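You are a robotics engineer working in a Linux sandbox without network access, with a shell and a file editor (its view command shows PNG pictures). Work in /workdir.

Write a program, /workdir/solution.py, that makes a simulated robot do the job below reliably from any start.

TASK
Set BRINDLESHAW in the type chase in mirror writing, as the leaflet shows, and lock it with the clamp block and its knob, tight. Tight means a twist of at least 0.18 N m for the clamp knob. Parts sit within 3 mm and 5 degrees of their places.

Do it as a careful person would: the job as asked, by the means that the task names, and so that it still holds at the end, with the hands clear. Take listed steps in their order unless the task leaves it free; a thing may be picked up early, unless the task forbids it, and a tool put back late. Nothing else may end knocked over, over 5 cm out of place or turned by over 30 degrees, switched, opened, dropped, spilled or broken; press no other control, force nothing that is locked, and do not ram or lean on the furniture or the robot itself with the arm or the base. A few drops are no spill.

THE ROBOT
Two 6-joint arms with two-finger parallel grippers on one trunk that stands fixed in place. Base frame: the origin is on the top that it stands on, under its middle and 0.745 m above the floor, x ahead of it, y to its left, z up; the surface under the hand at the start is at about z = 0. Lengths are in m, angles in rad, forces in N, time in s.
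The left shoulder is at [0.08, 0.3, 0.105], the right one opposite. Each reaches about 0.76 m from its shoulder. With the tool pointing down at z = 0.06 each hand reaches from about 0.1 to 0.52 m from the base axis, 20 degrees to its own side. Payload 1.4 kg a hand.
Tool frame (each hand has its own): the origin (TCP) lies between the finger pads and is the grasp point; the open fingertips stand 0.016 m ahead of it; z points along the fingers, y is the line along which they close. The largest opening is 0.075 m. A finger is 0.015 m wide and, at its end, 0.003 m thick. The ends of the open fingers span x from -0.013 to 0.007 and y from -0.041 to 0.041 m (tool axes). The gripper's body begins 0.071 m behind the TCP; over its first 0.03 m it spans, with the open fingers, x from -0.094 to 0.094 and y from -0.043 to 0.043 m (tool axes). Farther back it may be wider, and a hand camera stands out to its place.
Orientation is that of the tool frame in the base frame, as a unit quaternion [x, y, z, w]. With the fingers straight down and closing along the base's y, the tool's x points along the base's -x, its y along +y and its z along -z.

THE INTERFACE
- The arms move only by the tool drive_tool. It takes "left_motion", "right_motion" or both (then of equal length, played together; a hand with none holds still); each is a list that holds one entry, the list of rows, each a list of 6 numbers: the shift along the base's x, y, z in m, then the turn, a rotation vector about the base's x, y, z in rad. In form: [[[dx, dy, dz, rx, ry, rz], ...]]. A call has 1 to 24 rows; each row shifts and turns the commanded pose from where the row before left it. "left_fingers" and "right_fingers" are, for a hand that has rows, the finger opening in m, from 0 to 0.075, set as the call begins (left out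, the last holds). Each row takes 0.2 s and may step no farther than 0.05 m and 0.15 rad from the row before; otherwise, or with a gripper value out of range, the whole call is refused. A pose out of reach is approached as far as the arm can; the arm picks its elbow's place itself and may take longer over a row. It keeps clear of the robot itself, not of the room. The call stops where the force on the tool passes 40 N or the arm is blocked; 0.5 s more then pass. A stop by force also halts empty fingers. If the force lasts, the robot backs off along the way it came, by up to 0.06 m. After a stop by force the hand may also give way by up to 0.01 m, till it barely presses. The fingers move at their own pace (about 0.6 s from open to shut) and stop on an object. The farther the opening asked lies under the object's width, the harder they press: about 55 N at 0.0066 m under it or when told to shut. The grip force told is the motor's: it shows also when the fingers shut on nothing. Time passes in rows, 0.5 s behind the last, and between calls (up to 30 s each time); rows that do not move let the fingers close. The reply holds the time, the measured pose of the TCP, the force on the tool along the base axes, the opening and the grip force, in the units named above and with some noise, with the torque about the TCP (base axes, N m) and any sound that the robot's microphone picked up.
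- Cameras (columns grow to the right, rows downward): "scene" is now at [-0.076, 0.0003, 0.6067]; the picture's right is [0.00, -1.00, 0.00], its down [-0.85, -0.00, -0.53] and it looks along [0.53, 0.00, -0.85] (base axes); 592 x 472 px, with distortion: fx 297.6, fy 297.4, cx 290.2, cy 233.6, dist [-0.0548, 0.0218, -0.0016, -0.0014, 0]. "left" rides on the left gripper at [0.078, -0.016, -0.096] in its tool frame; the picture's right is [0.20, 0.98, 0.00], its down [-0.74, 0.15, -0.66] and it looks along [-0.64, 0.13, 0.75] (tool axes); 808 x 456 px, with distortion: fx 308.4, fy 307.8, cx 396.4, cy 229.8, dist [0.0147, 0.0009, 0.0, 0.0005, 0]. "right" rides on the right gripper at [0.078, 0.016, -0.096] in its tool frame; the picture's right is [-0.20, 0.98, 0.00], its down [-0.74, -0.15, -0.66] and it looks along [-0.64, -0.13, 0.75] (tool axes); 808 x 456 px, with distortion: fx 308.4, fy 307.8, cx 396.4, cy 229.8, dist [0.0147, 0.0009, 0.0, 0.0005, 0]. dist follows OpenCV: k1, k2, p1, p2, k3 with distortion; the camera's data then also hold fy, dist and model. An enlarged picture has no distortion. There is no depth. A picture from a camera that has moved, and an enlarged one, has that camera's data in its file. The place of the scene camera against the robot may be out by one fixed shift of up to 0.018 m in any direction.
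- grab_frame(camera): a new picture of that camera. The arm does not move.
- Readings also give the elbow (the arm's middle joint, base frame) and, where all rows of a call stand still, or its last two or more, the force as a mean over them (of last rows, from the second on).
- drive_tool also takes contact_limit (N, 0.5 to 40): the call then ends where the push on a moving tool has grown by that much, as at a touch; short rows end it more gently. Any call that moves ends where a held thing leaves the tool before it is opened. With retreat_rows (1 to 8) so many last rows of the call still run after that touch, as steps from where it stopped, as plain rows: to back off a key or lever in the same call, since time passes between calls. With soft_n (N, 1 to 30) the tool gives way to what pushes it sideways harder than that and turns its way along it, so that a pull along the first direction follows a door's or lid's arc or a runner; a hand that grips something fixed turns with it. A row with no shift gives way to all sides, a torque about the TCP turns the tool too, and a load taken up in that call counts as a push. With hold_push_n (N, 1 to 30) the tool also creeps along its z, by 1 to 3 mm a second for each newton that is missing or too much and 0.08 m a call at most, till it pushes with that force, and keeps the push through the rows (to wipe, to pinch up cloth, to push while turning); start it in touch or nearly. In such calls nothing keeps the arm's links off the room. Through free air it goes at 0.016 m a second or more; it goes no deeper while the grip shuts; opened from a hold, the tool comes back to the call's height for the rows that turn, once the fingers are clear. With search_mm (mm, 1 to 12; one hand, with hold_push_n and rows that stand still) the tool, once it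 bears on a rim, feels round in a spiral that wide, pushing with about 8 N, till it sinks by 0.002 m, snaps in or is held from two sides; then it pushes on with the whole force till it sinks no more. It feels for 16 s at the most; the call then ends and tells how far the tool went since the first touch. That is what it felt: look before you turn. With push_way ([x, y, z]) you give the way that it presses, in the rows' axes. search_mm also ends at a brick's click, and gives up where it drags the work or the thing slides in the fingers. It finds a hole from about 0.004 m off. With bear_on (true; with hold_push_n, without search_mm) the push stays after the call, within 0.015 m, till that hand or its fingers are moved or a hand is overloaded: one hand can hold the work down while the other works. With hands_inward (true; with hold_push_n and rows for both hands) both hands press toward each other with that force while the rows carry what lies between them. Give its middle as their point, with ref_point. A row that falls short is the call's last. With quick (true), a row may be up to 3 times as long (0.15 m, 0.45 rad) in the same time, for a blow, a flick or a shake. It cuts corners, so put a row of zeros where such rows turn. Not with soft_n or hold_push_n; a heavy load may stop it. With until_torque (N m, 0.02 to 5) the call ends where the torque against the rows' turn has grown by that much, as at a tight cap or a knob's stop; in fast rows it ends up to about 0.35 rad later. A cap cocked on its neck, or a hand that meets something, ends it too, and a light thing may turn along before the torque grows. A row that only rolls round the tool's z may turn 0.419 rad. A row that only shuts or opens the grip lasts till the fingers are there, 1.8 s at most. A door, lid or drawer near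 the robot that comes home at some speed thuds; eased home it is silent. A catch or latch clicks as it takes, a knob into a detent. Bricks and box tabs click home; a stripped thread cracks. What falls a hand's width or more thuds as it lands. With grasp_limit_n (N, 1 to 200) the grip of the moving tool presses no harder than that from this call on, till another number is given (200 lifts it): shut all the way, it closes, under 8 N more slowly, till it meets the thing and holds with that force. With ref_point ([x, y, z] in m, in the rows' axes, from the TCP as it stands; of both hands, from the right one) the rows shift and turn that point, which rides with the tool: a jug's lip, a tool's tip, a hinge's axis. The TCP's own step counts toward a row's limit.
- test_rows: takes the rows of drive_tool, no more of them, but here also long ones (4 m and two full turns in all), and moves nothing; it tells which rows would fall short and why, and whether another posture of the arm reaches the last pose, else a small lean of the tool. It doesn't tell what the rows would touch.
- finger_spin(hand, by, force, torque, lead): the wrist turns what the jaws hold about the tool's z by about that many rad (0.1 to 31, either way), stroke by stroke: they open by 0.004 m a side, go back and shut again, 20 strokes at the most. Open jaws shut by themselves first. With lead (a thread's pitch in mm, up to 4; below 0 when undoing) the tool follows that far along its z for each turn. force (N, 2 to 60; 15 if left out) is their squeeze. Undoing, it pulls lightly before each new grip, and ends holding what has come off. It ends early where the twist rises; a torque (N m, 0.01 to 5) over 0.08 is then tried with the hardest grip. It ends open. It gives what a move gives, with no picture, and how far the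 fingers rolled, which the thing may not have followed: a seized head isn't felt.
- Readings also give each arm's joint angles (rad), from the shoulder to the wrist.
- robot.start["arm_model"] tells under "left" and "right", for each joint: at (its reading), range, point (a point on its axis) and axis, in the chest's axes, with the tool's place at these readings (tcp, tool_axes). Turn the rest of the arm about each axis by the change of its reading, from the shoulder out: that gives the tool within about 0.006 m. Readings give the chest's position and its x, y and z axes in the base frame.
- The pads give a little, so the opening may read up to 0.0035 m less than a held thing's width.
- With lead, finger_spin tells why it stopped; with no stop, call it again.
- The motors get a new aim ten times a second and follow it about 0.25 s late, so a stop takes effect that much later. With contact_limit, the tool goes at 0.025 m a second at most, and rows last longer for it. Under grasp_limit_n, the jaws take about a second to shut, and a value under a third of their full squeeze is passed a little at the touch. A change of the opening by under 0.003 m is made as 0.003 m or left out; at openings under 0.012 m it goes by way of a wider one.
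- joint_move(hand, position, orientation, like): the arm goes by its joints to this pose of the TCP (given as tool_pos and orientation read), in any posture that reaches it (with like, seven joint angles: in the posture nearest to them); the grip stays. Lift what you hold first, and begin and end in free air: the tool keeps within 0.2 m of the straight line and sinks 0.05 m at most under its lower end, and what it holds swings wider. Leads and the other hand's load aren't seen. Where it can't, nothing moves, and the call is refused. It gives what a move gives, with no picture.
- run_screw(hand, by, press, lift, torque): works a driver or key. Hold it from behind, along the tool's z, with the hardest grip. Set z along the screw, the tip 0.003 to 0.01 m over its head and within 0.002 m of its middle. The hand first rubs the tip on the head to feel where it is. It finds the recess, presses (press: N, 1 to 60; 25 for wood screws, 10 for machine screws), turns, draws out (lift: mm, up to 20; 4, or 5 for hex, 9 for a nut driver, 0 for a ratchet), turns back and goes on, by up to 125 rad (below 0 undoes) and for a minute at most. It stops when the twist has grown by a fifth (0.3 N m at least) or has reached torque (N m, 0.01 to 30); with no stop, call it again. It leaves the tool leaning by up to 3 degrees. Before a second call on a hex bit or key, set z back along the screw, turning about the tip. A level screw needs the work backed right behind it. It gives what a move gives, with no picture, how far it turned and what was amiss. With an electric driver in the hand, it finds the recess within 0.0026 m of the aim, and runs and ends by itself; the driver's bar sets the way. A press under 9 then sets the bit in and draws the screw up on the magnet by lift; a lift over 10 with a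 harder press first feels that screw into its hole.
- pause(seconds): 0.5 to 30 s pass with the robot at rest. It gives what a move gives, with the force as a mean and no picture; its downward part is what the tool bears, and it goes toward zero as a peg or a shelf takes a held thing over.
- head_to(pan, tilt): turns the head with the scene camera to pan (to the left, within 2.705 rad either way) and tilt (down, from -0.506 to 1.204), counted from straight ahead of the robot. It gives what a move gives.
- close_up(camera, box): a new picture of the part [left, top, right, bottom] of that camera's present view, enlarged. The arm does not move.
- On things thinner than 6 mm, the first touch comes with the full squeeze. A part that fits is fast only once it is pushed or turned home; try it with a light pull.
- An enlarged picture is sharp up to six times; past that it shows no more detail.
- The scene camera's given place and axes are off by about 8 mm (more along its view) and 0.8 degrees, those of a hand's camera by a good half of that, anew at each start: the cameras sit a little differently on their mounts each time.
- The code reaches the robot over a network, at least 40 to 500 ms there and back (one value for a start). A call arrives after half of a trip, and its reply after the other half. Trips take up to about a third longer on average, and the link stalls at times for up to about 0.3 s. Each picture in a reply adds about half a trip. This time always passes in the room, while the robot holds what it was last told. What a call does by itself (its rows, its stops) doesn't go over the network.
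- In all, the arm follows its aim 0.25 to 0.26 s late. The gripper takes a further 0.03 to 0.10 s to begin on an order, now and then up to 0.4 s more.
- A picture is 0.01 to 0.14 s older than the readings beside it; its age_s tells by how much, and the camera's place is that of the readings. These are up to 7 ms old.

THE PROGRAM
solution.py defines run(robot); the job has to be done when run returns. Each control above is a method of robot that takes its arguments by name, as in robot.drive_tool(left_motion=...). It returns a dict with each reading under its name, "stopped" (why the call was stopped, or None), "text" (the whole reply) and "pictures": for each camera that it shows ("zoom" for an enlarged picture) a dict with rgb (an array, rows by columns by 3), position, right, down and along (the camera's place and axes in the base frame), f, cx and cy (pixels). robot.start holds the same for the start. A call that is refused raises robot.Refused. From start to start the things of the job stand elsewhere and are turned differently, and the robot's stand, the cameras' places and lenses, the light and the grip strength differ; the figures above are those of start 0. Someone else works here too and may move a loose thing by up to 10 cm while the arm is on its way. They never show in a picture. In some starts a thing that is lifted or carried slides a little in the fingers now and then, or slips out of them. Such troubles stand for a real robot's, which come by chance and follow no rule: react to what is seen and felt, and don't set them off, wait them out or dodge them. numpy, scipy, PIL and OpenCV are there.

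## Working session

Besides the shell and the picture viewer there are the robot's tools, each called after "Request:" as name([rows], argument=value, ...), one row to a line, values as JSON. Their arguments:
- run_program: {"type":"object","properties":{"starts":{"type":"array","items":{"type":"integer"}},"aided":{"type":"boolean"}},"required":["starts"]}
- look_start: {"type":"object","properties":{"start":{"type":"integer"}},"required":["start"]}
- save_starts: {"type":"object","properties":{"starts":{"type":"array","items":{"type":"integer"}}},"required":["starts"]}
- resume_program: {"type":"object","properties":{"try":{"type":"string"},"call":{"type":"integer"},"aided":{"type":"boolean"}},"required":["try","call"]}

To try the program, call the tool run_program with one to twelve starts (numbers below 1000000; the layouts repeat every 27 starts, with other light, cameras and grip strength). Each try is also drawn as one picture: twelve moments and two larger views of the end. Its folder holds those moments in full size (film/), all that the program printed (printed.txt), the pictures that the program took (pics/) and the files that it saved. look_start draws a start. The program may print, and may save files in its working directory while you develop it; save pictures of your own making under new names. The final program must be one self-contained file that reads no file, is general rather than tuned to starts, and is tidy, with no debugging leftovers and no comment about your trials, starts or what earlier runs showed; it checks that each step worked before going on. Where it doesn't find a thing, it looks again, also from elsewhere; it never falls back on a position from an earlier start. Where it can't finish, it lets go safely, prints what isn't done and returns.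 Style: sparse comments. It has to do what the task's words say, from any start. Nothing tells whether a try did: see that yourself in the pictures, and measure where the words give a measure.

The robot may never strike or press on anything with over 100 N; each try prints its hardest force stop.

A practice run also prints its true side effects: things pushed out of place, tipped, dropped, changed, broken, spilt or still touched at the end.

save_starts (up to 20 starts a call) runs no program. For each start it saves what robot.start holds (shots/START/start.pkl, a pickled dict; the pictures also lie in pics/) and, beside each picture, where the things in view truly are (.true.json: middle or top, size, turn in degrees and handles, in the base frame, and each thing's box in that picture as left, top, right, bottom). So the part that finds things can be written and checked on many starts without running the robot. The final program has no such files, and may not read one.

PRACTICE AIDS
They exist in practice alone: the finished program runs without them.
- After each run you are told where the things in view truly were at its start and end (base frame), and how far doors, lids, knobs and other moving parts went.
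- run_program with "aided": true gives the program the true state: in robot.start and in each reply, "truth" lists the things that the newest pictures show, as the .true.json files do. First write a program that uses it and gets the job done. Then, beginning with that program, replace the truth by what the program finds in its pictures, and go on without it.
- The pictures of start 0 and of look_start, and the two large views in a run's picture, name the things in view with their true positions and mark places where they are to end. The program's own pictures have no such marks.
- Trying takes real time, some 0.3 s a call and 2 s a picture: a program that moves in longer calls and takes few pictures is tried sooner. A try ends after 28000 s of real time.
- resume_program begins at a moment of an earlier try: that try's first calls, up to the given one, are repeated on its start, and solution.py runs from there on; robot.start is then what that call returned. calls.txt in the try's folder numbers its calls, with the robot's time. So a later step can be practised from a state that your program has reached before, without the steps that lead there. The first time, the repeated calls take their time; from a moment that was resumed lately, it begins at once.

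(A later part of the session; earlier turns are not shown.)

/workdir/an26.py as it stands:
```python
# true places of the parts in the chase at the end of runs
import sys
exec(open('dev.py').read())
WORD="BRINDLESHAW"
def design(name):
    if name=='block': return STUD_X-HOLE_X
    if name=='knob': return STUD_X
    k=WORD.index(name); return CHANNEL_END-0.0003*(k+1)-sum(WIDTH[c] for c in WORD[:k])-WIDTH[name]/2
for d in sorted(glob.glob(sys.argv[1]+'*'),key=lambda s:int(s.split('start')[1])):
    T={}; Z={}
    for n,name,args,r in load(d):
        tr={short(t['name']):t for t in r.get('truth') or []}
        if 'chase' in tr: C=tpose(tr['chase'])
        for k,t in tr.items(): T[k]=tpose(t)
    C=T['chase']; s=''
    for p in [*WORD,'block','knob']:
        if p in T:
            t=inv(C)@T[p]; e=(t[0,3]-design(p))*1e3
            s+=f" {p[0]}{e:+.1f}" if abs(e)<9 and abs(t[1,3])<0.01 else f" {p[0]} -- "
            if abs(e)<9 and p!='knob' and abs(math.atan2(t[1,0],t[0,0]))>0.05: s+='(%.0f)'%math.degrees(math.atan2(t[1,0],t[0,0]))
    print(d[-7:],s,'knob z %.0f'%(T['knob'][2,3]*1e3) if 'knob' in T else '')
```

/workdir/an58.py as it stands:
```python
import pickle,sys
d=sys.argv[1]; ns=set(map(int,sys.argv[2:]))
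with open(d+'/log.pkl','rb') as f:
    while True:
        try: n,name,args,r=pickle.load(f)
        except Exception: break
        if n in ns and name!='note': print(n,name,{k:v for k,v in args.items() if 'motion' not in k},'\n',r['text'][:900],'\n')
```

Request:
run_program(starts=[110,119,124,133,123,120,108,114,117,127,131,129], aided=true)

```text
start 110: the program ran to its end; ended at 1767 s after 951 calls; force stops 0; side effects: none; picture: runs/036_start110/film.png
truly, at the start (base frame, m): type chase middle [0.326, -0.223, 0.02], turned 61.0 degrees; letter b type middle [0.146, -0.568, 0.016], turned -51.0 degrees; letter r type middle [0.356, -0.018, 0.016], turned -86.0 degrees; letter i type middle [0.297, 0.054, 0.016], turned -86.0 degrees; letter n type middle [0.115, -0.529, 0.016], turned -51.0 degrees; letter d type middle [0.157, -0.495, 0.016], turned -51.0 degrees; letter l type middle [0.188, -0.534, 0.016], turned -51.0 degrees; letter e type middle [0.346, 0.132, 0.016], turned -86.0 degrees; letter s type middle [0.126, -0.456, 0.016], turned -51.0 degrees; letter h type middle [0.352, 0.032, 0.016], turned -86.0 degrees; letter a type middle [0.294, 0.104, 0.016], turned -86.0 degrees; letter w type middle [0.3, 0.004, 0.016], turned -86.0 degrees; clamp block middle [0.139, -0.247, 0.011], turned 60.0 degrees; clamp knob middle [0.326, -0.439, 0.009], turned 116.0 degrees; leaflet middle [0.569, -0.267, 0.133], turned -98.0 degrees; letter t type middle [0.349, 0.082, 0.016], turned -86.0 degrees
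truly, at the end (base frame, m): type chase middle [0.326, -0.223, 0.02], turned 61.0 degrees; letter b type middle [0.377, -0.13, 0.024], turned 61.0 degrees; letter r type middle [0.37, -0.143, 0.024], turned 60.0 degrees; letter i type middle [0.364, -0.153, 0.024], turned 60.0 degrees; letter n type middle [0.358, -0.164, 0.024], turned 60.0 degrees; letter d type middle [0.351, -0.178, 0.024], turned 60.0 degrees; letter l type middle [0.344, -0.19, 0.024], turned 60.0 degrees; letter e type middle [0.338, -0.202, 0.024], turned 61.0 degrees; letter s type middle [0.331, -0.214, 0.024], turned 61.0 degrees; letter h type middle [0.324, -0.227, 0.024], turned 61.0 degrees; letter a type middle [0.316, -0.241, 0.024], turned 61.0 degrees; letter w type middle [0.306, -0.258, 0.024], turned 61.0 degrees; clamp block middle [0.286, -0.295, 0.022], turned 61.0 degrees; clamp knob middle [0.28, -0.308, 0.042], turned -128.0 degrees; right type tray middle [0.152, -0.532, 0.006], turned -51.0 degrees; letter c type middle [0.22, -0.574, 0.016], turned -51.0 degrees
BRINDLESHAW is set and the knob is tight.
real seconds 1142 cpu 78 calls 951 troubles at [187, 364, 629, 637, 700, 711, 718, 727, 734, 749, 760, 767]

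start 119: the program ran to its end; ended at 1486 s after 910 calls; force stops 0; side effects: none; picture: runs/036_start119/film.png
truly, at the start (base frame, m): type chase middle [0.217, -0.189, 0.02], turned 96.0 degrees; letter b type middle [0.126, -0.559, 0.016], turned -85.0 degrees; letter r type middle [0.329, 0.051, 0.016], turned -75.0 degrees; letter i type middle [0.258, 0.11, 0.016], turned -75.0 degrees; letter n type middle [0.122, -0.509, 0.016], turned -85.0 degrees; letter d type middle [0.176, -0.504, 0.016], turned -85.0 degrees; letter l type middle [0.18, -0.554, 0.016], turned -85.0 degrees; letter e type middle [0.291, 0.196, 0.016], turned -75.0 degrees; letter s type middle [0.171, -0.454, 0.016], turned -85.0 degrees; letter h type middle [0.317, 0.099, 0.016], turned -75.0 degrees; letter a type middle [0.245, 0.158, 0.016], turned -75.0 degrees; letter w type middle [0.271, 0.061, 0.016], turned -75.0 degrees; clamp block middle [0.355, -0.231, 0.011], turned -93.0 degrees; clamp knob middle [0.403, -0.417, 0.009], turned -30.0 degrees; letter t type middle [0.304, 0.148, 0.016], turned -75.0 degrees; leaflet middle [0.586, -0.171, 0.133], turned -93.0 degrees
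truly, at the end (base frame, m): type chase middle [0.217, -0.189, 0.02], turned 96.0 degrees; letter b type middle [0.206, -0.083, 0.024], turned 96.0 degrees; letter r type middle [0.208, -0.097, 0.024], turned 96.0 degrees; letter i type middle [0.209, -0.109, 0.024], turned 96.0 degrees; letter n type middle [0.211, -0.122, 0.024], turned 96.0 degrees; letter d type middle [0.212, -0.137, 0.024], turned 96.0 degrees; letter l type middle [0.214, -0.151, 0.024], turned 96.0 degrees; letter e type middle [0.214, -0.164, 0.024], turned 96.0 degrees; letter s type middle [0.216, -0.178, 0.024], turned 96.0 degrees; letter h type middle [0.218, -0.192, 0.024], turned 96.0 degrees; letter a type middle [0.219, -0.209, 0.024], turned 96.0 degrees; letter w type middle [0.22, -0.228, 0.024], turned 95.0 degrees; clamp block middle [0.225, -0.27, 0.022], turned 96.0 degrees; clamp knob middle [0.226, -0.285, 0.042], turned -3.0 degrees; right type tray middle [0.151, -0.531, 0.006], turned -85.0 degrees; letter c type middle [0.185, -0.604, 0.016], turned -85.0 degrees
BRINDLESHAW is set and the knob is tight.
real seconds 1129 cpu 53 calls 910 troubles at []

start 124: the program ran to its end; ended at 1410 s after 778 calls; force stops 0; side effects: none; picture: runs/036_start124/film.png
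truly, at the start (base frame, m): type chase middle [0.226, -0.178, 0.02], turned -96.0 degrees; letter b type middle [0.117, -0.544, 0.016], turned -75.0 degrees; letter r type middle [0.251, 0.057, 0.016], turned -112.0 degrees; letter i type middle [0.23, 0.147, 0.016], turned -112.0 degrees; letter n type middle [0.103, -0.496, 0.016], turned -75.0 degrees; letter d type middle [0.156, -0.481, 0.016], turned -75.0 degrees; letter l type middle [0.169, -0.53, 0.016], turned -75.0 degrees; letter e type middle [0.308, 0.196, 0.016], turned -112.0 degrees; letter s type middle [0.143, -0.433, 0.016], turned -75.0 degrees; letter h type middle [0.27, 0.103, 0.016], turned -112.0 degrees; letter a type middle [0.248, 0.193, 0.016], turned -112.0 degrees; letter w type middle [0.211, 0.101, 0.016], turned -112.0 degrees; clamp block middle [0.408, -0.015, 0.011], turned 142.0 degrees; clamp knob middle [0.449, -0.453, 0.009], turned -21.0 degrees; leaflet middle [0.56, -0.2, 0.133], turned -89.0 degrees; letter t type middle [0.289, 0.15, 0.016], turned -112.0 degrees
truly, at the end (base frame, m): type chase middle [0.225, -0.178, 0.02], turned -96.0 degrees; letter b type middle [0.214, -0.283, 0.024], turned -96.0 degrees; letter r type middle [0.216, -0.269, 0.024], turned -96.0 degrees; letter i type middle [0.217, -0.257, 0.024], turned 84.0 degrees; letter n type middle [0.218, -0.244, 0.024], turned -96.0 degrees; letter d type middle [0.22, -0.229, 0.024], turned -96.0 degrees; letter l type middle [0.222, -0.215, 0.024], turned -96.0 degrees; letter e type middle [0.223, -0.202, 0.024], turned -96.0 degrees; letter s type middle [0.224, -0.188, 0.024], turned -96.0 degrees; letter h type middle [0.225, -0.174, 0.024], turned -96.0 degrees; letter a type middle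 [0.227, -0.158, 0.024], turned -96.0 degrees; letter w type middle [0.23, -0.138, 0.024], turned -96.0 degrees; clamp block middle [0.234, -0.097, 0.022], turned -96.0 degrees; clamp knob middle [0.236, -0.082, 0.042], turned 111.0 degrees; right type tray middle [0.136, -0.513, 0.006], turned -75.0 degrees; letter c type middle [0.182, -0.578, 0.016], turned -75.0 degrees
BRINDLESHAW is set and the knob is tight.
real seconds 1015 cpu 68 calls 778 troubles at [149, 505]

start 133: the program ran to its end; ended at 1434 s after 887 calls; force stops 0; side effects: none; picture: runs/036_start133/film.png
truly, at the start (base frame, m): type chase middle [0.12, 0.045, 0.02], turned 80.0 degrees; letter b type middle [0.204, -0.448, 0.016], turned -71.0 degrees; letter r type middle [0.29, -0.001, 0.016], turned -90.0 degrees; letter i type middle [0.236, 0.074, 0.016], turned -90.0 degrees; letter n type middle [0.188, -0.401, 0.016], turned -71.0 degrees; letter d type middle [0.238, -0.383, 0.016], turned -71.0 degrees; letter l type middle [0.255, -0.43, 0.016], turned -71.0 degrees; letter e type middle [0.29, 0.149, 0.016], turned -90.0 degrees; letter s type middle [0.222, -0.336, 0.016], turned -71.0 degrees; letter h type middle [0.29, 0.049, 0.016], turned -90.0 degrees; letter a type middle [0.236, 0.124, 0.016], turned -90.0 degrees; letter w type middle [0.236, 0.024, 0.016], turned -90.0 degrees; clamp block middle [0.358, -0.339, 0.011], turned 101.0 degrees; clamp knob middle [0.397, -0.069, 0.009], turned 75.0 degrees; letter c type middle [0.272, -0.477, 0.016], turned -71.0 degrees; right type tray middle [0.221, -0.416, 0.006], turned -71.0 degrees
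truly, at the end (base frame, m): type chase middle [0.12, 0.044, 0.02], turned 80.0 degrees; letter b type middle [0.138, 0.149, 0.024], turned 80.0 degrees; letter r type middle [0.135, 0.135, 0.024], turned 80.0 degrees; letter i type middle [0.134, 0.123, 0.024], turned 80.0 degrees; letter n type middle [0.131, 0.11, 0.024], turned 80.0 degrees; letter d type middle [0.129, 0.094, 0.024], turned 80.0 degrees; letter l type middle [0.126, 0.08, 0.024], turned 80.0 degrees; letter e type middle [0.125, 0.067, 0.024], turned 80.0 degrees; letter s type middle [0.122, 0.054, 0.024], turned 80.0 degrees; letter h type middle [0.119, 0.039, 0.024], turned 80.0 degrees; letter a type middle [0.117, 0.023, 0.024], turned 80.0 degrees; letter w type middle [0.114, 0.004, 0.024], turned 80.0 degrees; clamp block middle [0.107, -0.037, 0.022], turned 80.0 degrees; clamp knob middle [0.104, -0.051, 0.042], turned -171.0 degrees; right type tray middle [0.221, -0.416, 0.006], turned -71.0 degrees; letter c type middle [0.272, -0.477, 0.016], turned -71.0 degrees
BRINDLESHAW is set and the knob is tight.
real seconds 1095 cpu 69 calls 887 troubles at [76, 369]

start 123: the program ran to its end; ended at 1407 s after 912 calls; force stops 0; side effects: none; picture: runs/036_start123/film.png
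truly, at the start (base frame, m): type chase middle [0.151, 0.075, 0.02], turned -100.0 degrees; letter b type middle [0.312, -0.317, 0.016], turned -56.0 degrees; letter r type middle [0.271, 0.319, 0.016], turned -95.0 degrees; letter n type middle [0.284, -0.276, 0.016], turned -56.0 degrees; letter d type middle [0.329, -0.246, 0.016], turned -56.0 degrees; letter l type middle [0.357, -0.287, 0.016], turned -56.0 degrees; letter s type middle [0.301, -0.204, 0.016], turned -56.0 degrees; letter h type middle [0.275, 0.369, 0.016], turned -95.0 degrees; letter w type middle [0.219, 0.349, 0.016], turned -95.0 degrees; clamp block middle [0.402, 0.206, 0.011], turned 151.0 degrees; clamp knob middle [0.353, 0.143, 0.009], turned -129.0 degrees; letter c type middle [0.385, -0.329, 0.016], turned -56.0 degrees; right type tray middle [0.321, -0.281, 0.006], turned -56.0 degrees; letter t type middle [0.28, 0.419, 0.016], turned -95.0 degrees; left type tray middle [0.251, 0.396, 0.006], turned -95.0 degrees; leaflet middle [0.576, 0.062, 0.133], turned -89.0 degrees
truly, at the end (base frame, m): type chase middle [0.151, 0.075, 0.02], turned -100.0 degrees; letter b type middle [0.132, -0.03, 0.024], turned -100.0 degrees; letter r type middle [0.135, -0.016, 0.024], turned -100.0 degrees; letter i type middle [0.137, -0.004, 0.024], turned -100.0 degrees; letter n type middle [0.139, 0.009, 0.024], turned -100.0 degrees; letter d type middle [0.142, 0.024, 0.024], turned -100.0 degrees; letter l type middle [0.144, 0.038, 0.024], turned -100.0 degrees; letter e type middle [0.146, 0.051, 0.024], turned -100.0 degrees; letter s type middle [0.149, 0.064, 0.024], turned -100.0 degrees; letter h type middle [0.151, 0.079, 0.024], turned -99.0 degrees; letter a type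 middle [0.154, 0.095, 0.024], turned -99.0 degrees; letter w type middle [0.158, 0.115, 0.024], turned -99.0 degrees; clamp block middle [0.165, 0.156, 0.022], turned -100.0 degrees; clamp knob middle [0.167, 0.17, 0.042], turned -12.0 degrees; letter t type middle [0.28, 0.419, 0.016], turned -95.0 degrees; left type tray middle [0.251, 0.396, 0.006], turned -95.0 degrees
BRINDLESHAW is set and the knob is tight.
real seconds 1035 cpu 58 calls 912 troubles at [195, 327]

start 120: the program ran to its end; ended at 1482 s after 872 calls; force stops 0; side effects: none; picture: runs/036_start120/film.png
truly, at the start (base frame, m): type chase middle [0.183, 0.163, 0.02], turned -99.0 degrees; letter b type middle [0.132, -0.146, 0.016], turned -90.0 degrees; letter r type middle [0.179, 0.449, 0.016], turned -121.0 degrees; letter i type middle [0.171, 0.541, 0.016], turned -121.0 degrees; letter n type middle [0.132, -0.096, 0.016], turned -90.0 degrees; letter d type middle [0.186, -0.096, 0.016], turned -90.0 degrees; letter l type middle [0.186, -0.146, 0.016], turned -90.0 degrees; letter e type middle [0.256, 0.578, 0.016], turned -121.0 degrees; letter s type middle [0.186, -0.046, 0.016], turned -90.0 degrees; letter h type middle [0.205, 0.492, 0.016], turned -121.0 degrees; letter a type middle [0.196, 0.584, 0.016], turned -121.0 degrees; letter w type middle [0.146, 0.498, 0.016], turned -121.0 degrees; clamp block middle [0.388, 0.33, 0.011], turned -108.0 degrees; clamp knob middle [0.305, 0.061, 0.009], turned 63.0 degrees; leaflet middle [0.548, 0.276, 0.133], turned -96.0 degrees; letter c type middle [0.185, -0.196, 0.016], turned -90.0 degrees
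truly, at the end (base frame, m): type chase middle [0.183, 0.163, 0.02], turned -99.0 degrees; letter b type middle [0.166, 0.059, 0.024], turned -99.0 degrees; letter r type middle [0.168, 0.073, 0.024], turned -99.0 degrees; letter i type middle [0.17, 0.084, 0.024], turned -99.0 degrees; letter n type middle [0.172, 0.097, 0.024], turned -99.0 degrees; letter d type middle [0.174, 0.112, 0.024], turned -99.0 degrees; letter l type middle [0.176, 0.126, 0.024], turned -99.0 degrees; letter e type middle [0.179, 0.139, 0.024], turned -99.0 degrees; letter s type middle [0.181, 0.153, 0.024], turned -99.0 degrees; letter h type middle [0.183, 0.167, 0.024], turned -99.0 degrees; letter a type middle [0.186, 0.183, 0.024], turned -99.0 degrees; letter w type middle [0.189, 0.202, 0.024], turned -99.0 degrees; clamp block middle [0.196, 0.244, 0.022], turned -99.0 degrees; clamp knob middle [0.198, 0.259, 0.042], turned 170.0 degrees; letter t type middle [0.23, 0.535, 0.016], turned -121.0 degrees; left type tray middle [0.194, 0.527, 0.006], turned -121.0 degrees
BRINDLESHAW is set and the knob is tight.
real seconds 1179 cpu 54 calls 872 troubles at [71]

start 108: the program ran to its end; ended at 1345 s after 880 calls; force stops 0; side effects: none; picture: runs/036_start108/film.png
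truly, at the start (base frame, m): type chase middle [0.193, 0.12, 0.02], turned -75.0 degrees; letter b type middle [0.209, -0.255, 0.016], turned -101.0 degrees; letter r type middle [0.389, 0.195, 0.016], turned -91.0 degrees; letter i type middle [0.336, 0.271, 0.016], turned -91.0 degrees; letter n type middle [0.219, -0.206, 0.016], turned -101.0 degrees; letter d type middle [0.272, -0.217, 0.016], turned -101.0 degrees; letter l type middle [0.262, -0.266, 0.016], turned -101.0 degrees; letter e type middle [0.391, 0.345, 0.016], turned -91.0 degrees; letter s type middle [0.282, -0.168, 0.016], turned -101.0 degrees; letter h type middle [0.39, 0.245, 0.016], turned -91.0 degrees; letter a type middle [0.337, 0.321, 0.016], turned -91.0 degrees; letter w type middle [0.336, 0.221, 0.016], turned -91.0 degrees; clamp block middle [0.419, -0.031, 0.011], turned 20.0 degrees; clamp knob middle [0.241, -0.074, 0.009], turned 82.0 degrees; letter t type middle [0.391, 0.295, 0.016], turned -91.0 degrees; left type tray middle [0.363, 0.27, 0.006], turned -91.0 degrees
truly, at the end (base frame, m): type chase middle [0.193, 0.12, 0.02], turned -75.0 degrees; letter b type middle [0.22, 0.018, 0.024], turned -75.0 degrees; letter r type middle [0.216, 0.032, 0.024], turned -75.0 degrees; letter i type middle [0.213, 0.043, 0.024], turned -75.0 degrees; letter n type middle [0.21, 0.056, 0.024], turned -75.0 degrees; letter d type middle [0.206, 0.071, 0.024], turned -75.0 degrees; letter l type middle [0.202, 0.084, 0.024], turned -75.0 degrees; letter e type middle [0.199, 0.097, 0.024], turned -75.0 degrees; letter s type middle [0.196, 0.11, 0.024], turned -75.0 degrees; letter h type middle [0.192, 0.124, 0.024], turned -74.0 degrees; letter a type middle [0.188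, 0.14, 0.024], turned -74.0 degrees; letter w type middle [0.183, 0.159, 0.024], turned -74.0 degrees; clamp block middle [0.173, 0.2, 0.022], turned -75.0 degrees; clamp knob middle [0.169, 0.214, 0.042], turned -59.0 degrees; letter c type middle [0.252, -0.315, 0.016], turned -101.0 degrees; right type tray middle [0.24, -0.236, 0.006], turned -101.0 degrees
BRINDLESHAW is set and the knob is tight.
real seconds 986 cpu 59 calls 880 troubles at [551]

start 114: the program ran to its end; ended at 1078 s after 678 calls; force stops 0; side effects: none; picture: runs/036_start114/film.png
truly, at the start (base frame, m): type chase middle [0.209, -0.102, 0.02], turned -144.0 degrees; letter b type middle [0.301, -0.458, 0.016], turned -85.0 degrees; letter r type middle [0.292, 0.098, 0.016], turned -101.0 degrees; letter i type middle [0.254, 0.182, 0.016], turned -101.0 degrees; letter n type middle [0.297, -0.408, 0.016], turned -85.0 degrees; letter d type middle [0.351, -0.403, 0.016], turned -85.0 degrees; letter l type middle [0.355, -0.453, 0.016], turned -85.0 degrees; letter e type middle [0.322, 0.245, 0.016], turned -101.0 degrees; letter s type middle [0.346, -0.354, 0.016], turned -85.0 degrees; letter h type middle [0.302, 0.147, 0.016], turned -101.0 degrees; letter a type middle [0.264, 0.231, 0.016], turned -101.0 degrees; letter w type middle [0.244, 0.133, 0.016], turned -101.0 degrees; clamp block middle [0.165, 0.065, 0.011], turned 100.0 degrees; clamp knob middle [0.113, -0.427, 0.009], turned -96.0 degrees; letter t type middle [0.312, 0.196, 0.016], turned -101.0 degrees; right type tray middle [0.326, -0.431, 0.006], turned -85.0 degrees
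truly, at the end (base frame, m): type chase middle [0.208, -0.102, 0.02], turned -144.0 degrees; letter b type middle [0.123, -0.165, 0.024], turned -144.0 degrees; letter r type middle [0.134, -0.156, 0.024], turned -144.0 degrees; letter i type middle [0.144, -0.149, 0.024], turned -144.0 degrees; letter n type middle [0.154, -0.142, 0.024], turned -144.0 degrees; letter d type middle [0.167, -0.133, 0.024], turned -144.0 degrees; letter l type middle [0.178, -0.124, 0.024], turned -144.0 degrees; letter e type middle [0.189, -0.117, 0.024], turned -144.0 degrees; letter s type middle [0.2, -0.109, 0.024], turned -144.0 degrees; letter h type middle [0.212, -0.1, 0.024], turned -144.0 degrees; letter a type middle [0.225, -0.09, 0.024], turned -144.0 degrees; letter w type middle [0.24, -0.079, 0.024], turned -144.0 degrees; clamp block middle [0.274, -0.055, 0.022], turned -144.0 degrees; clamp knob middle [0.287, -0.046, 0.042], turned -37.0 degrees; right type tray middle [0.326, -0.431, 0.006], turned -85.0 degrees; letter c type middle [0.359, -0.503, 0.016], turned -85.0 degrees
BRINDLESHAW is set and the knob is tight.
real seconds 839 cpu 50 calls 678 troubles at []

start 117: the program ran to its end; ended at 1078 s after 697 calls; force stops 0; side effects: none; picture: runs/036_start117/film.png
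truly, at the start (base frame, m): type chase middle [0.42, -0.113, 0.02], turned -91.0 degrees; letter b type middle [0.22, -0.542, 0.016], turned -63.0 degrees; letter r type middle [0.18, -0.076, 0.016], turned -113.0 degrees; letter i type middle [0.16, 0.014, 0.016], turned -113.0 degrees; letter n type middle [0.197, -0.498, 0.016], turned -63.0 degrees; letter l type middle [0.268, -0.518, 0.016], turned -63.0 degrees; letter e type middle [0.24, 0.061, 0.016], turned -113.0 degrees; letter h type middle [0.2, -0.031, 0.016], turned -113.0 degrees; letter a type middle [0.18, 0.06, 0.016], turned -113.0 degrees; letter w type middle [0.141, -0.032, 0.016], turned -113.0 degrees; clamp block middle [0.323, -0.163, 0.011], turned -168.0 degrees; clamp knob middle [0.41, -0.343, 0.009], turned -68.0 degrees; leaflet middle [0.573, -0.171, 0.133], turned -89.0 degrees; right type tray middle [0.233, -0.508, 0.006], turned -63.0 degrees; letter c type middle [0.29, -0.563, 0.016], turned -63.0 degrees; letter t type middle [0.22, 0.015, 0.016], turned -113.0 degrees
truly, at the end (base frame, m): type chase middle [0.42, -0.113, 0.02], turned -91.0 degrees; letter b type middle [0.418, -0.219, 0.024], turned -91.0 degrees; letter r type middle [0.419, -0.205, 0.024], turned -91.0 degrees; letter i type middle [0.419, -0.192, 0.024], turned -91.0 degrees; letter n type middle [0.419, -0.179, 0.024], turned -90.0 degrees; letter d type middle [0.419, -0.164, 0.024], turned -90.0 degrees; letter l type middle [0.42, -0.15, 0.024], turned -90.0 degrees; letter e type middle [0.419, -0.137, 0.024], turned -90.0 degrees; letter s type middle [0.42, -0.123, 0.024], turned -90.0 degrees; letter h type middle [0.42, -0.108, 0.024], turned -90.0 degrees; letter a type middle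 [0.421, -0.092, 0.024], turned -90.0 degrees; letter w type middle [0.421, -0.073, 0.024], turned -91.0 degrees; clamp block middle [0.422, -0.031, 0.022], turned -91.0 degrees; clamp knob middle [0.422, -0.016, 0.042], turned -15.0 degrees; right type tray middle [0.232, -0.508, 0.006], turned -63.0 degrees; letter c type middle [0.29, -0.563, 0.016], turned -63.0 degrees
BRINDLESHAW is set and the knob is tight.
real seconds 851 cpu 50 calls 697 troubles at []

start 127: the program ran to its end; ended at 1284 s after 663 calls; force stops 0; side effects: none; picture: runs/036_start127/film.png
truly, at the start (base frame, m): type chase middle [0.237, -0.241, 0.02], turned -129.0 degrees; letter b type middle [0.177, -0.527, 0.016], turned -115.0 degrees; letter r type middle [0.373, -0.022, 0.016], turned -87.0 degrees; letter i type middle [0.316, 0.051, 0.016], turned -87.0 degrees; letter n type middle [0.198, -0.482, 0.016], turned -115.0 degrees; letter d type middle [0.247, -0.505, 0.016], turned -115.0 degrees; letter l type middle [0.226, -0.55, 0.016], turned -115.0 degrees; letter e type middle [0.367, 0.128, 0.016], turned -87.0 degrees; letter h type middle [0.371, 0.028, 0.016], turned -87.0 degrees; letter a type middle [0.314, 0.101, 0.016], turned -87.0 degrees; letter w type middle [0.318, 0.001, 0.016], turned -87.0 degrees; clamp block middle [0.108, -0.01, 0.011], turned 132.0 degrees; clamp knob middle [0.412, -0.427, 0.009], turned 138.0 degrees; letter t type middle [0.369, 0.078, 0.016], turned -87.0 degrees; leaflet middle [0.575, -0.114, 0.133], turned -93.0 degrees; left type tray middle [0.343, 0.052, 0.006], turned -87.0 degrees
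truly, at the end (base frame, m): type chase middle [0.237, -0.241, 0.02], turned -128.0 degrees; letter b type middle [0.171, -0.324, 0.024], turned -129.0 degrees; letter r type middle [0.18, -0.313, 0.024], turned -129.0 degrees; letter i type middle [0.187, -0.303, 0.024], turned -129.0 degrees; letter n type middle [0.196, -0.294, 0.024], turned -129.0 degrees; letter d type middle [0.205, -0.282, 0.024], turned -129.0 degrees; letter l type middle [0.214, -0.271, 0.024], turned -129.0 degrees; letter e type middle [0.222, -0.26, 0.024], turned -129.0 degrees; letter s type middle [0.231, -0.25, 0.024], turned -129.0 degrees; letter h type middle [0.24, -0.238, 0.024], turned -129.0 degrees; letter a type middle [0.25, -0.225, 0.024], turned -129.0 degrees; letter w type middle [0.262, -0.21, 0.024], turned -129.0 degrees; clamp block middle [0.288, -0.177, 0.022], turned -129.0 degrees; clamp knob middle [0.297, -0.166, 0.042], turned -116.0 degrees; right type tray middle [0.212, -0.516, 0.006], turned -115.0 degrees; letter c type middle [0.204, -0.595, 0.016], turned -115.0 degrees
BRINDLESHAW is set and the knob is tight.
real seconds 897 cpu 49 calls 663 troubles at [207, 221]

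start 131: the program ran to its end; ended at 1232 s after 820 calls; force stops 0; side effects: none; picture: runs/036_start131/film.png
truly, at the start (base frame, m): type chase middle [0.156, 0.017, 0.02], turned -98.0 degrees; letter r type middle [0.359, 0.261, 0.016], turned -67.0 degrees; letter i type middle [0.28, 0.309, 0.016], turned -67.0 degrees; letter n type middle [0.168, -0.307, 0.016], turned -90.0 degrees; letter d type middle [0.222, -0.307, 0.016], turned -90.0 degrees; letter l type middle [0.222, -0.357, 0.016], turned -90.0 degrees; letter e type middle [0.301, 0.399, 0.016], turned -67.0 degrees; letter s type middle [0.222, -0.257, 0.016], turned -90.0 degrees; letter h type middle [0.34, 0.307, 0.016], turned -67.0 degrees; letter a type middle [0.261, 0.355, 0.016], turned -67.0 degrees; letter w type middle [0.3, 0.263, 0.016], turned -67.0 degrees; clamp block middle [0.4, 0.041, 0.011], turned -68.0 degrees; clamp knob middle [0.29, -0.024, 0.009], turned -10.0 degrees; letter t type middle [0.32, 0.353, 0.016], turned -67.0 degrees; left type tray middle [0.305, 0.319, 0.006], turned -67.0 degrees; right type tray middle [0.195, -0.332, 0.006], turned -90.0 degrees
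truly, at the end (base frame, m): type chase middle [0.156, 0.017, 0.02], turned -98.0 degrees; letter b type middle [0.142, -0.087, 0.024], turned -98.0 degrees; letter r type middle [0.144, -0.073, 0.024], turned -98.0 degrees; letter i type middle [0.145, -0.061, 0.024], turned -98.0 degrees; letter n type middle [0.147, -0.049, 0.024], turned -98.0 degrees; letter d type middle [0.149, -0.033, 0.024], turned -98.0 degrees; letter l type middle [0.151, -0.019, 0.024], turned -98.0 degrees; letter e type middle [0.153, -0.005, 0.024], turned -98.0 degrees; letter s type middle [0.155, 0.008, 0.024], turned -98.0 degrees; letter h type middle [0.157, 0.023, 0.024], turned -98.0 degrees; letter a type middle [0.159, 0.039, 0.024], turned -98.0 degrees; letter w type middle [0.162, 0.059, 0.024], turned -98.0 degrees; clamp block middle [0.167, 0.099, 0.022], turned -98.0 degrees; clamp knob middle [0.17, 0.113, 0.042], turned 75.0 degrees; letter c type middle [0.223, -0.407, 0.016], turned -90.0 degrees; right type tray middle [0.195, -0.332, 0.006], turned -90.0 degrees
BRINDLESHAW is set and the knob is tight.
real seconds 926 cpu 62 calls 820 troubles at []

start 129: the program ran to its end; ended at 1776 s after 1029 calls; force stops 0; side effects: none; picture: runs/036_start129/film.png
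truly, at the start (base frame, m): type chase middle [0.171, -0.145, 0.02], turned -14.0 degrees; letter b type middle [0.29, -0.398, 0.016], turned -79.0 degrees; letter r type middle [0.225, 0.138, 0.016], turned -92.0 degrees; letter i type middle [0.174, 0.214, 0.016], turned -92.0 degrees; letter n type middle [0.281, -0.348, 0.016], turned -79.0 degrees; letter d type middle [0.334, -0.339, 0.016], turned -79.0 degrees; letter l type middle [0.343, -0.388, 0.016], turned -79.0 degrees; letter e type middle [0.23, 0.288, 0.016], turned -92.0 degrees; letter s type middle [0.325, -0.289, 0.016], turned -79.0 degrees; letter h type middle [0.227, 0.188, 0.016], turned -92.0 degrees; letter a type middle [0.175, 0.264, 0.016], turned -92.0 degrees; letter w type middle [0.172, 0.164, 0.016], turned -92.0 degrees; clamp block middle [0.409, 0.186, 0.011], turned -177.0 degrees; clamp knob middle [0.441, 0.12, 0.009], turned 161.0 degrees; right type tray middle [0.312, -0.368, 0.006], turned -79.0 degrees; letter c type middle [0.352, -0.437, 0.016], turned -79.0 degrees
truly, at the end (base frame, m): type chase middle [0.171, -0.145, 0.02], turned -14.0 degrees; letter b type middle [0.274, -0.17, 0.024], turned -14.0 degrees; letter r type middle [0.26, -0.167, 0.024], turned -14.0 degrees; letter i type middle [0.248, -0.164, 0.024], turned -14.0 degrees; letter n type middle [0.236, -0.161, 0.024], turned -14.0 degrees; letter d type middle [0.221, -0.158, 0.024], turned -14.0 degrees; letter l type middle [0.207, -0.154, 0.024], turned -14.0 degrees; letter e type middle [0.195, -0.151, 0.024], turned -14.0 degrees; letter s type middle [0.182, -0.147, 0.024], turned -14.0 degrees; letter h type middle [0.167, -0.144, 0.024], turned -14.0 degrees; letter a type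 middle [0.151, -0.141, 0.024], turned -14.0 degrees; letter w type middle [0.132, -0.135, 0.024], turned -13.0 degrees; clamp block middle [0.092, -0.126, 0.022], turned -13.0 degrees; clamp knob middle [0.077, -0.122, 0.042], turned 63.0 degrees; right type tray middle [0.312, -0.368, 0.006], turned -79.0 degrees; letter c type middle [0.352, -0.437, 0.016], turned -79.0 degrees
BRINDLESHAW is set and the knob is tight.
real seconds 1259 cpu 68 calls 1029 troubles at [253, 530]
```

```bash
cd /workdir; python3 an26.py runs/036_; for s in 110 124 133 123 120 108 127 129; do echo "== $s"; grep -E "TROUBLE|STOPPED|WRONG|FALLEN|ASKEW" runs/036_start$s/notes.txt | cut -c1-130; done
```

```text
tart108  B-0.8 R-1.0 I-0.1 N-0.4 D-0.1 L+0.6 E+0.5 S+1.2 H+1.6 A+1.6 W+1.5 b-0.0 k+0.5 knob z 33
tart110  B-0.2 R-0.6 I+0.0 N+0.5 D+0.7 L+1.1 E+1.0 S+1.1 H+1.2 A+1.6 W+1.5 b+0.1 k+0.9 knob z 33
tart114  B-0.5 R-0.3 I-0.2 N+0.6 D+0.6 L+0.7 E+1.0 S+1.4 H+1.3 A+1.4 W+2.4 b+1.4 k+0.7 knob z 33
tart117  B-0.3 R+0.1 I-0.6 N-0.6 D+0.2 L+0.5 E+0.8 S+0.8 H+0.7 A+1.2 W+1.8 b+0.4 k+0.5 knob z 33
tart119  B+0.3 R+0.5 I+0.8 N+0.6 D+1.5 L+1.6 E+2.0 S+1.8 H+2.6 A+2.1 W+2.7 b+1.1 k+1.1 knob z 33
tart120  B-0.9 R-0.7 I+0.4 N+0.3 D+1.0 L+1.2 E+1.1 S+1.0 H+1.7 A+2.0 W+2.3 b+0.4 k+0.3 knob z 33
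tart123  B+0.4 R+0.5 I+0.6 N+0.5 D+1.0 L+1.2 E+1.3 S+2.0 H+1.7 A+2.0 W+1.2 b+0.2 k+1.2 knob z 33
tart124  B-0.7 R-0.5 I-0.2(-180) N-0.2 D+0.5 L+0.6 E+0.9 S+0.8 H+1.7 A+2.1 W+1.5 b+1.0 k+0.9 knob z 33
tart127  B-0.2 R-0.1 I+0.0 N+0.4 D+1.2 L+1.3 E+1.0 S+1.6 H+1.5 A+1.6 W+2.0 b+0.6 k+1.5 knob z 33
tart129  B-0.3 R-0.2 I-0.3 N+0.3 D+0.9 L+0.6 E+1.5 S+1.9 H+1.6 A+1.9 W+1.5 b+1.2 k+0.7 knob z 33
tart131  B-1.3 R-1.1 I-0.8 N-0.0 D-0.3 L-0.1 E-1.0 S-0.2 H-0.4 A+0.0 W-0.6 b-0.3 k+0.5 knob z 33
tart133  B+0.3 R+0.3 I+0.6 N+0.3 D+0.0 L+0.0 E+0.3 S+1.0 H+0.6 A+1.0 W+1.3 b+0.4 k+1.2 knob z 33
== 110
187 STOPPED stopped in row 6 (right hand): the held thing left the tool; the commanded pose is now the measured one [  0.7 -13.6  
187 TROUBLE Stopped('stopped in row 6 (right hand): the held thing left the tool; the commanded pose is now the measured one')
364 STOPPED stopped in row 6 (right hand): the held thing left the tool; the commanded pose is now the measured one [  7.5  -6.5 -
364 TROUBLE Stopped('stopped in row 6 (right hand): the held thing left the tool; the commanded pose is now the measured one')
372 FALLEN right E2 0.96 94 [ 309.0 -121.2   -0.5] [ 0.4  0.2 45.0]
375 FALLEN right E2 0.91 67 [ 307.6 -121.4   -0.2] [ 0.8 -0.1 44.9]
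392 FALLEN right E2 0.93 67 [ 278.9 -140.4    0.1] [  -2.0   -1.0 -119.6]
394 FALLEN right E2 0.86 108 [ 279.9 -136.5    0.7] [  -1.2    1.2 -118.8]
629 TROUBLE Trouble('W is not under the hand')
637 TROUBLE Trouble('W is not where it was')
700 STOPPED left hand out of reach, approached as far as the arm can [  2.0  22.7  20.4 -27.6   0.8   2.0]
700 TROUBLE Stopped('left hand out of reach, approached as far as the arm can')
711 STOPPED left hand out of reach, approached as far as the arm can [  3.1  18.5  43.4 -48.7   4.4   3.2]
711 TROUBLE Stopped('left hand out of reach, approached as far as the arm can')
718 STOPPED left hand out of reach, approached as far as the arm can [ 16.8  27.0  40.3 -48.3  29.2  33.7]
718 TROUBLE Stopped('left hand out of reach, approached as far as the arm can')
727 STOPPED left hand out of reach, approached as far as the arm can [ 10.5  14.8  15.3 -15.0  17.0  12.1]
727 TROUBLE Stopped('left hand out of reach, approached as far as the arm can')
734 STOPPED left hand out of reach, approached as far as the arm can [ 15.5  25.7  33.0 -39.1  24.7  28.0]
734 TROUBLE Stopped('left hand out of reach, approached as far as the arm can')
749 TROUBLE Trouble('the fingers do not get down around block')
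760 STOPPED left hand out of reach, approached as far as the arm can [  2.0  22.1  47.4 -53.1  -5.1   4.0]
760 TROUBLE Stopped('left hand out of reach, approached as far as the arm can')
762 STOPPED stopped in row 3 (left hand): the arm was blocked (arm near the robot's body); the commanded pose is now the measured 
767 STOPPED left hand out of reach, approached as far as the arm can [ 16.3  21.6  32.3 -38.0  28.9  31.5]
767 TROUBLE Stopped('left hand out of reach, approached as far as the arm can')
== 124
149 STOPPED stopped in row 5 (right hand): the held thing left the tool; the commanded pose is now the measured one [ -814.7  -932
149 TROUBLE Stopped('stopped in row 5 (right hand): the held thing left the tool; the commanded pose is now the measured one')
155 FALLEN right I2 0.91 78 [246.3  42.5   3.9] [ 0.1 -0.0 94.1]
162 FALLEN left I2 0.87 73 [243.5  40.7   3.5] [-0.7  0.8 94.2]
180 FALLEN left I2 0.9 93 [ 138.4 -120.7    1.4] [ 0.4  1.5 59.6]
182 FALLEN left I2 0.91 101 [ 141.3 -121.8    2.4] [ 0.1  0.8 60.2]
200    truth I [ -15.9   -1.9    0.1 -178.8] WRONG
205    truth I [ -14.1   -1.9    0.1 -178.8] WRONG
208    truth I [ -14.1   -1.9    0.0 -178.8] WRONG
233    truth I [  -2.1   10.7    0.5 -179.1] WRONG
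505 STOPPED stopped in row 5 (right hand): the held thing left the tool; the commanded pose is now the measured one [  2.5  -0.2 -
505 TROUBLE Stopped('stopped in row 5 (right hand): the held thing left the tool; the commanded pose is now the measured one')
== 133
76 TROUBLE Trouble('B lies elsewhere')
369 STOPPED stopped in row 6 (right hand): the held thing left the tool; the commanded pose is now the measured one [-1.3 -4.2 -7.
369 TROUBLE Stopped('stopped in row 6 (right hand): the held thing left the tool; the commanded pose is now the measured one')
375 FALLEN right S1 0.82 96 [ 185.7 -345.0    5.0] [  -1.8   -1.3 -159.2]
378 FALLEN right S1 0.89 58 [ 184.7 -342.7    3.0] [  -3.6    0.7 -158.8]
397 FALLEN right S1 0.92 66 [ 158.8 -159.9    0.9] [ 0.1  2.1 31.0]
403 FALLEN left S1 0.92 44 [ 159.9 -161.6    4.5] [ 0.1  2.1 30.6]
689 STOPPED stopped in row 3 (right hand): the torque grew by the amount asked; the commanded pose is now the measured one [  84.9
== 123
195 STOPPED stopped in row 5 (right hand): the held thing left the tool; the commanded pose is now the measured one [  2.7 -16.0 -
195 TROUBLE Stopped('stopped in row 5 (right hand): the held thing left the tool; the commanded pose is now the measured one')
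327 STOPPED stopped in row 5 (right hand): the held thing left the tool; the commanded pose is now the measured one [  3.0 -19.8 -
327 TROUBLE Stopped('stopped in row 5 (right hand): the held thing left the tool; the commanded pose is now the measured one')
702 STOPPED stopped in row 4 (left hand): the torque grew by the amount asked; the commanded pose is now the measured one [  78.9 
== 120
71 TROUBLE Trouble('B is not where it was')
== 108
551 STOPPED stopped in row 18 (right hand): the held thing left the tool; the commanded pose is now the measured one [ 106.9  107.
551 TROUBLE Stopped('stopped in row 18 (right hand): the held thing left the tool; the commanded pose is now the measured one')
556 FALLEN right block 0.9 102 [265.8 102.9   0.9] [   0.9   -0.6 -145.4]
559 FALLEN right block 0.86 118 [267.6 101.2   1.7] [   0.3   -0.2 -146.0]
== 127
5    truth card [ 0.7 54.5 -0.0  0.9] WRONG
207 TROUBLE Trouble('the chase is not under the hand')
221 TROUBLE Trouble('the chase is not under the hand')
== 129
253 STOPPED stopped in row 7 (right hand): the held thing left the tool; the commanded pose is now the measured one [ 558.5 -200.0
253 TROUBLE Stopped('stopped in row 7 (right hand): the held thing left the tool; the commanded pose is now the measured one')
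260 FALLEN right D0 0.8 53 [ 303.5 -286.1    5.1] [  1.2   2.2 -79.9]
263 FALLEN right D0 0.88 107 [ 304.8 -287.4    3.9] [  0.1   0.2 -79.9]
282 FALLEN right D0 0.86 106 [239.7 -80.7   2.0] [  0.2  -0.0 150.6]
285 FALLEN right D0 0.91 53 [237.7 -79.2   5.2] [ -4.2   1.0 150.8]
530 STOPPED stopped in row 6 (right hand): the held thing left the tool; the commanded pose is now the measured one [  1.6 -18.1  
530 TROUBLE Stopped('stopped in row 6 (right hand): the held thing left the tool; the commanded pose is now the measured one')
```

```bash
cd /workdir && awk '$1>=690 && $1<=800' runs/036_start110/notes.txt | grep -v "settle\|truth\|verify" | cut -c1-170 | head -70; python3 an58.py runs/036_start110 699 700 | cut -c1-1500
```

```text
692 follow block 0.92 0.86 148 [-3.3 -1.2  1.8  0.2  1.1  0.3]
694 follow block 0.89 0.82 148 [-1.7 -0.0  0.3  0.2  0.5  0.1]
697 follow block 0.87 0.79 115 [-0.0 -0.1 -0.1 -0.4  0.1  0.0]
699 follow block 0.89 0.82 148 [-0.6 -0.2  0.2  0.2  0.2  0.1]
700 STOPPED left hand out of reach, approached as far as the arm can [  2.0  22.7  20.4 -27.6   0.8   2.0]
700 TROUBLE Stopped('left hand out of reach, approached as far as the arm can')
703 relay block left 4.38 [ 3.0 -0.0 -0.9] 0.4 [ 220.0 -220.0]
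704 reset aim True [-0.6 -0.9  0.4 -1.2  1.1  1.3]
704 route left 0 1 0.021
706 follow block 0.91 0.85 148 [ 0.0 -0.2  0.3  0.2  0.1  0.1]
708 follow block 0.87 0.8 118 [-0.9  0.2  0.6 -0.3  0.1 -0.1]
710 follow block 0.9 0.83 147 [-0.6  0.2 -0.2  0.3  0.2  0.0]
711 STOPPED left hand out of reach, approached as far as the arm can [  3.1  18.5  43.4 -48.7   4.4   3.2]
711 TROUBLE Stopped('left hand out of reach, approached as far as the arm can')
714 relay block left 5.3 [ 2.8  0.1 -0.8] 0.4 [ 220.0 -220.0]
715 reset aim True [-0.6  0.0 -5.4  1.8  1.2 -0.1]
715 route left 0 5 0.012
717 follow block 0.87 0.77 148 [-1.3 -2.1  2.8 -0.4  0.2  0.2]
718 STOPPED left hand out of reach, approached as far as the arm can [ 16.8  27.0  40.3 -48.3  29.2  33.7]
718 TROUBLE Stopped('left hand out of reach, approached as far as the arm can')
721 relay block left 6.18 [ 3.0 -0.0 -0.9] 0.4 [ 220.0 -220.0]
722 reset aim True [-3.3 -1.9  4.8 -5.6 -2.7 -0.9]
722 route left 0 5 0.014
724 follow block 0.91 0.85 148 [ 1.9 -1.6 -0.2  0.2  0.1  0.2]
726 follow block 0.88 0.82 118 [-2.5  2.0 -0.5 -0.2  0.3 -0.4]
727 STOPPED left hand out of reach, approached as far as the arm can [ 10.5  14.8  15.3 -15.0  17.0  12.1]
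727 TROUBLE Stopped('left hand out of reach, approached as far as the arm can')
730 relay block left 7.09 [ 2.8  0.1 -0.8] 0.4 [ 220.0 -220.0]
731 reset aim True [-0.1  2.9 -4.1 -0.6  0.7  0.1]
731 route left 0 5 0.012
733 follow block 0.88 0.79 148 [-0.7 -1.7  2.1 -0.3  0.1  0.3]
734 STOPPED left hand out of reach, approached as far as the arm can [ 15.5  25.7  33.0 -39.1  24.7  28.0]
734 TROUBLE Stopped('left hand out of reach, approached as far as the arm can')
737 relay block left 7.98 [ 3.0 -0.0 -0.9] 0.4 [ 220.0 -220.0]
738 reset aim True [-0.3 -0.8  3.3 -4.1  0.7 -0.3]
738 route left 0 5 0.015
740 follow block 0.91 0.84 148 [ 1.9 -1.4 -0.2  0.3  0.1  0.3]
743 follow block 0.87 0.81 118 [-2.4  1.7 -0.1 -0.3  0.2 -0.3]
746 follow block 0.89 0.82 148 [-0.5  0.4 -0.0  0.3  0.2 -0.0]
748 follow block 0.9 0.83 148 [-0.1 -0.2 -0.2  0.2  0.1  0.0]
749 at grasp [-4.0  0.5 -4.6 -0.1 -0.2  0.1] [ 1.4  1.6 -1.6 -1.2  3.0  1.3]
749 TROUBLE Trouble('the fingers do not get down around block')
752 relay block left 8.28 [ 3.0 -0.0 -0.9] 0.4 [ 220.0 -220.0]
752 route left 0 1 0.021
754 follow block 0.85 0.8 118 [ 0.2 -0.3  1.0 -0.4  0.1 -0.0]
757 follow block 0.89 0.83 148 [-1.0  0.5 -0.2  0.2  0.2  0.1]
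759 follow block 0.89 0.81 144 [ 0.0 -0.0 -0.4  0.2 -0.0  0.0]
760 STOPPED left hand out of reach, approached as far as the arm can [  2.0  22.1  47.4 -53.1  -5.1   4.0]
760 TROUBLE Stopped('left hand out of reach, approached as far as the arm can')
762 STOPPED stopped in row 3 (left hand): the arm was blocked (arm near the robot's body); the commanded pose is now the measured one [   0.4    5.6 -199.1  189.3    0.9 
763 relay block left 8.88 [ 2.8  0.1 -0.8] 0.4 [ 220.0 -220.0]
764 reset aim True [-0.4 -0.5  1.6 -1.0  0.5  1.3]
764 route left 0 3 0.012
766 follow block 0.86 0.76 148 [-0.5 -1.5  2.4 -0.4  0.0  0.2]
767 STOPPED left hand out of reach, approached as far as the arm can [ 16.3  21.6  32.3 -38.0  28.9  31.5]
767 TROUBLE Stopped('left hand out of reach, approached as far as the arm can')
770 relay block left 10.08 [ 3.0 -0.0 -0.9] 0.4 [ 220.0 -220.0]
771 reset aim True [-1.5  0.7  0.2 -0.3 -2.6  2.2]
771 route left 0 5 0.014
773 follow block 0.91 0.86 148 [ 2.2 -1.6 -0.7  0.2 -0.1  0.3]
775 follow block 0.88 0.83 118 [-2.4  2.2 -0.4 -0.3  0.2 -0.4]
778 follow block 0.88 0.82 118 [-0.3  0.1  0.0 -0.3  0.1  0.1]
779 at grasp [-0.2  1.3 -1.9 -0.1  0.0  0.1] [ 2.3  3.1  1.1 -3.6  3.9  1.2]
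780 gripped 0.0202 48.9
782 held block 1 0.72 84 [-0.2  0.1  0.2 -0.5 -0.5 -0.4]
782 grip low, front 8.8 1.4
782 route left 0 6 0.023
785 held block 1 0.81 84 [-0.1  0.1  0.1  0.1  0.0 -0.4]
791 follow block 0.82 0.75 118 [ 2.5  2.2  2.3 -0.5 -0.1  1.4]
791 direct block right 0.31 [3.1 0.0 0.3]
699 close_up {'camera': 'left', 'box': [293, 120, 500, 237]} 
 3.89 times; it has an f, cx and cy of its own 

700 drive_tool {} 
 t: 1203.6
left_tool_pos: [0.138, -0.2378, 0.0468]
left_orientation: [0.812, 0.483, -0.282, 0.166]
left_force: [0.0, 0.3, 1.3]
left_ft_torque: [0.02, 0.0, 0.0]
left_gripper_width: 0.0454
left_grip_force: 0.0
left_joint angles: [1.342, 0.763, 0.0, 1.157, 0.691, 1.143, -0.609]
left_elbow: [0.106, 0.1032, 0.296]
left hand out of reach, approached as far as the arm can: row 4 (row 4: the arm would meet the robot's body; short by 0.005 m and 0.0 rad)
right_tool_pos: [0.1794, -0.4524, 0.1543]
right_orientation: [0.459, 0.888, 0.018, -0.006]
right_force: [-1.5, 1.1, -0.8]
right_ft_torque: [0.0, -0.07, 0.03]
right_gripper_width: 0.075
right_grip_force: 0.0
right_joint angles: [-0.934, -0.103, 0.0, 1.812, 1.459, 1.545, 0.019]
right_elbow: [0.056, -0.2938, 0.368]
left joints allow a turn about the tool's z of: [0.0, -2.793]
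chest position: [0.0001, -0.0001, 0.1052]
chest axes: [[1.0, 0.0, 0.0], [0. 
```

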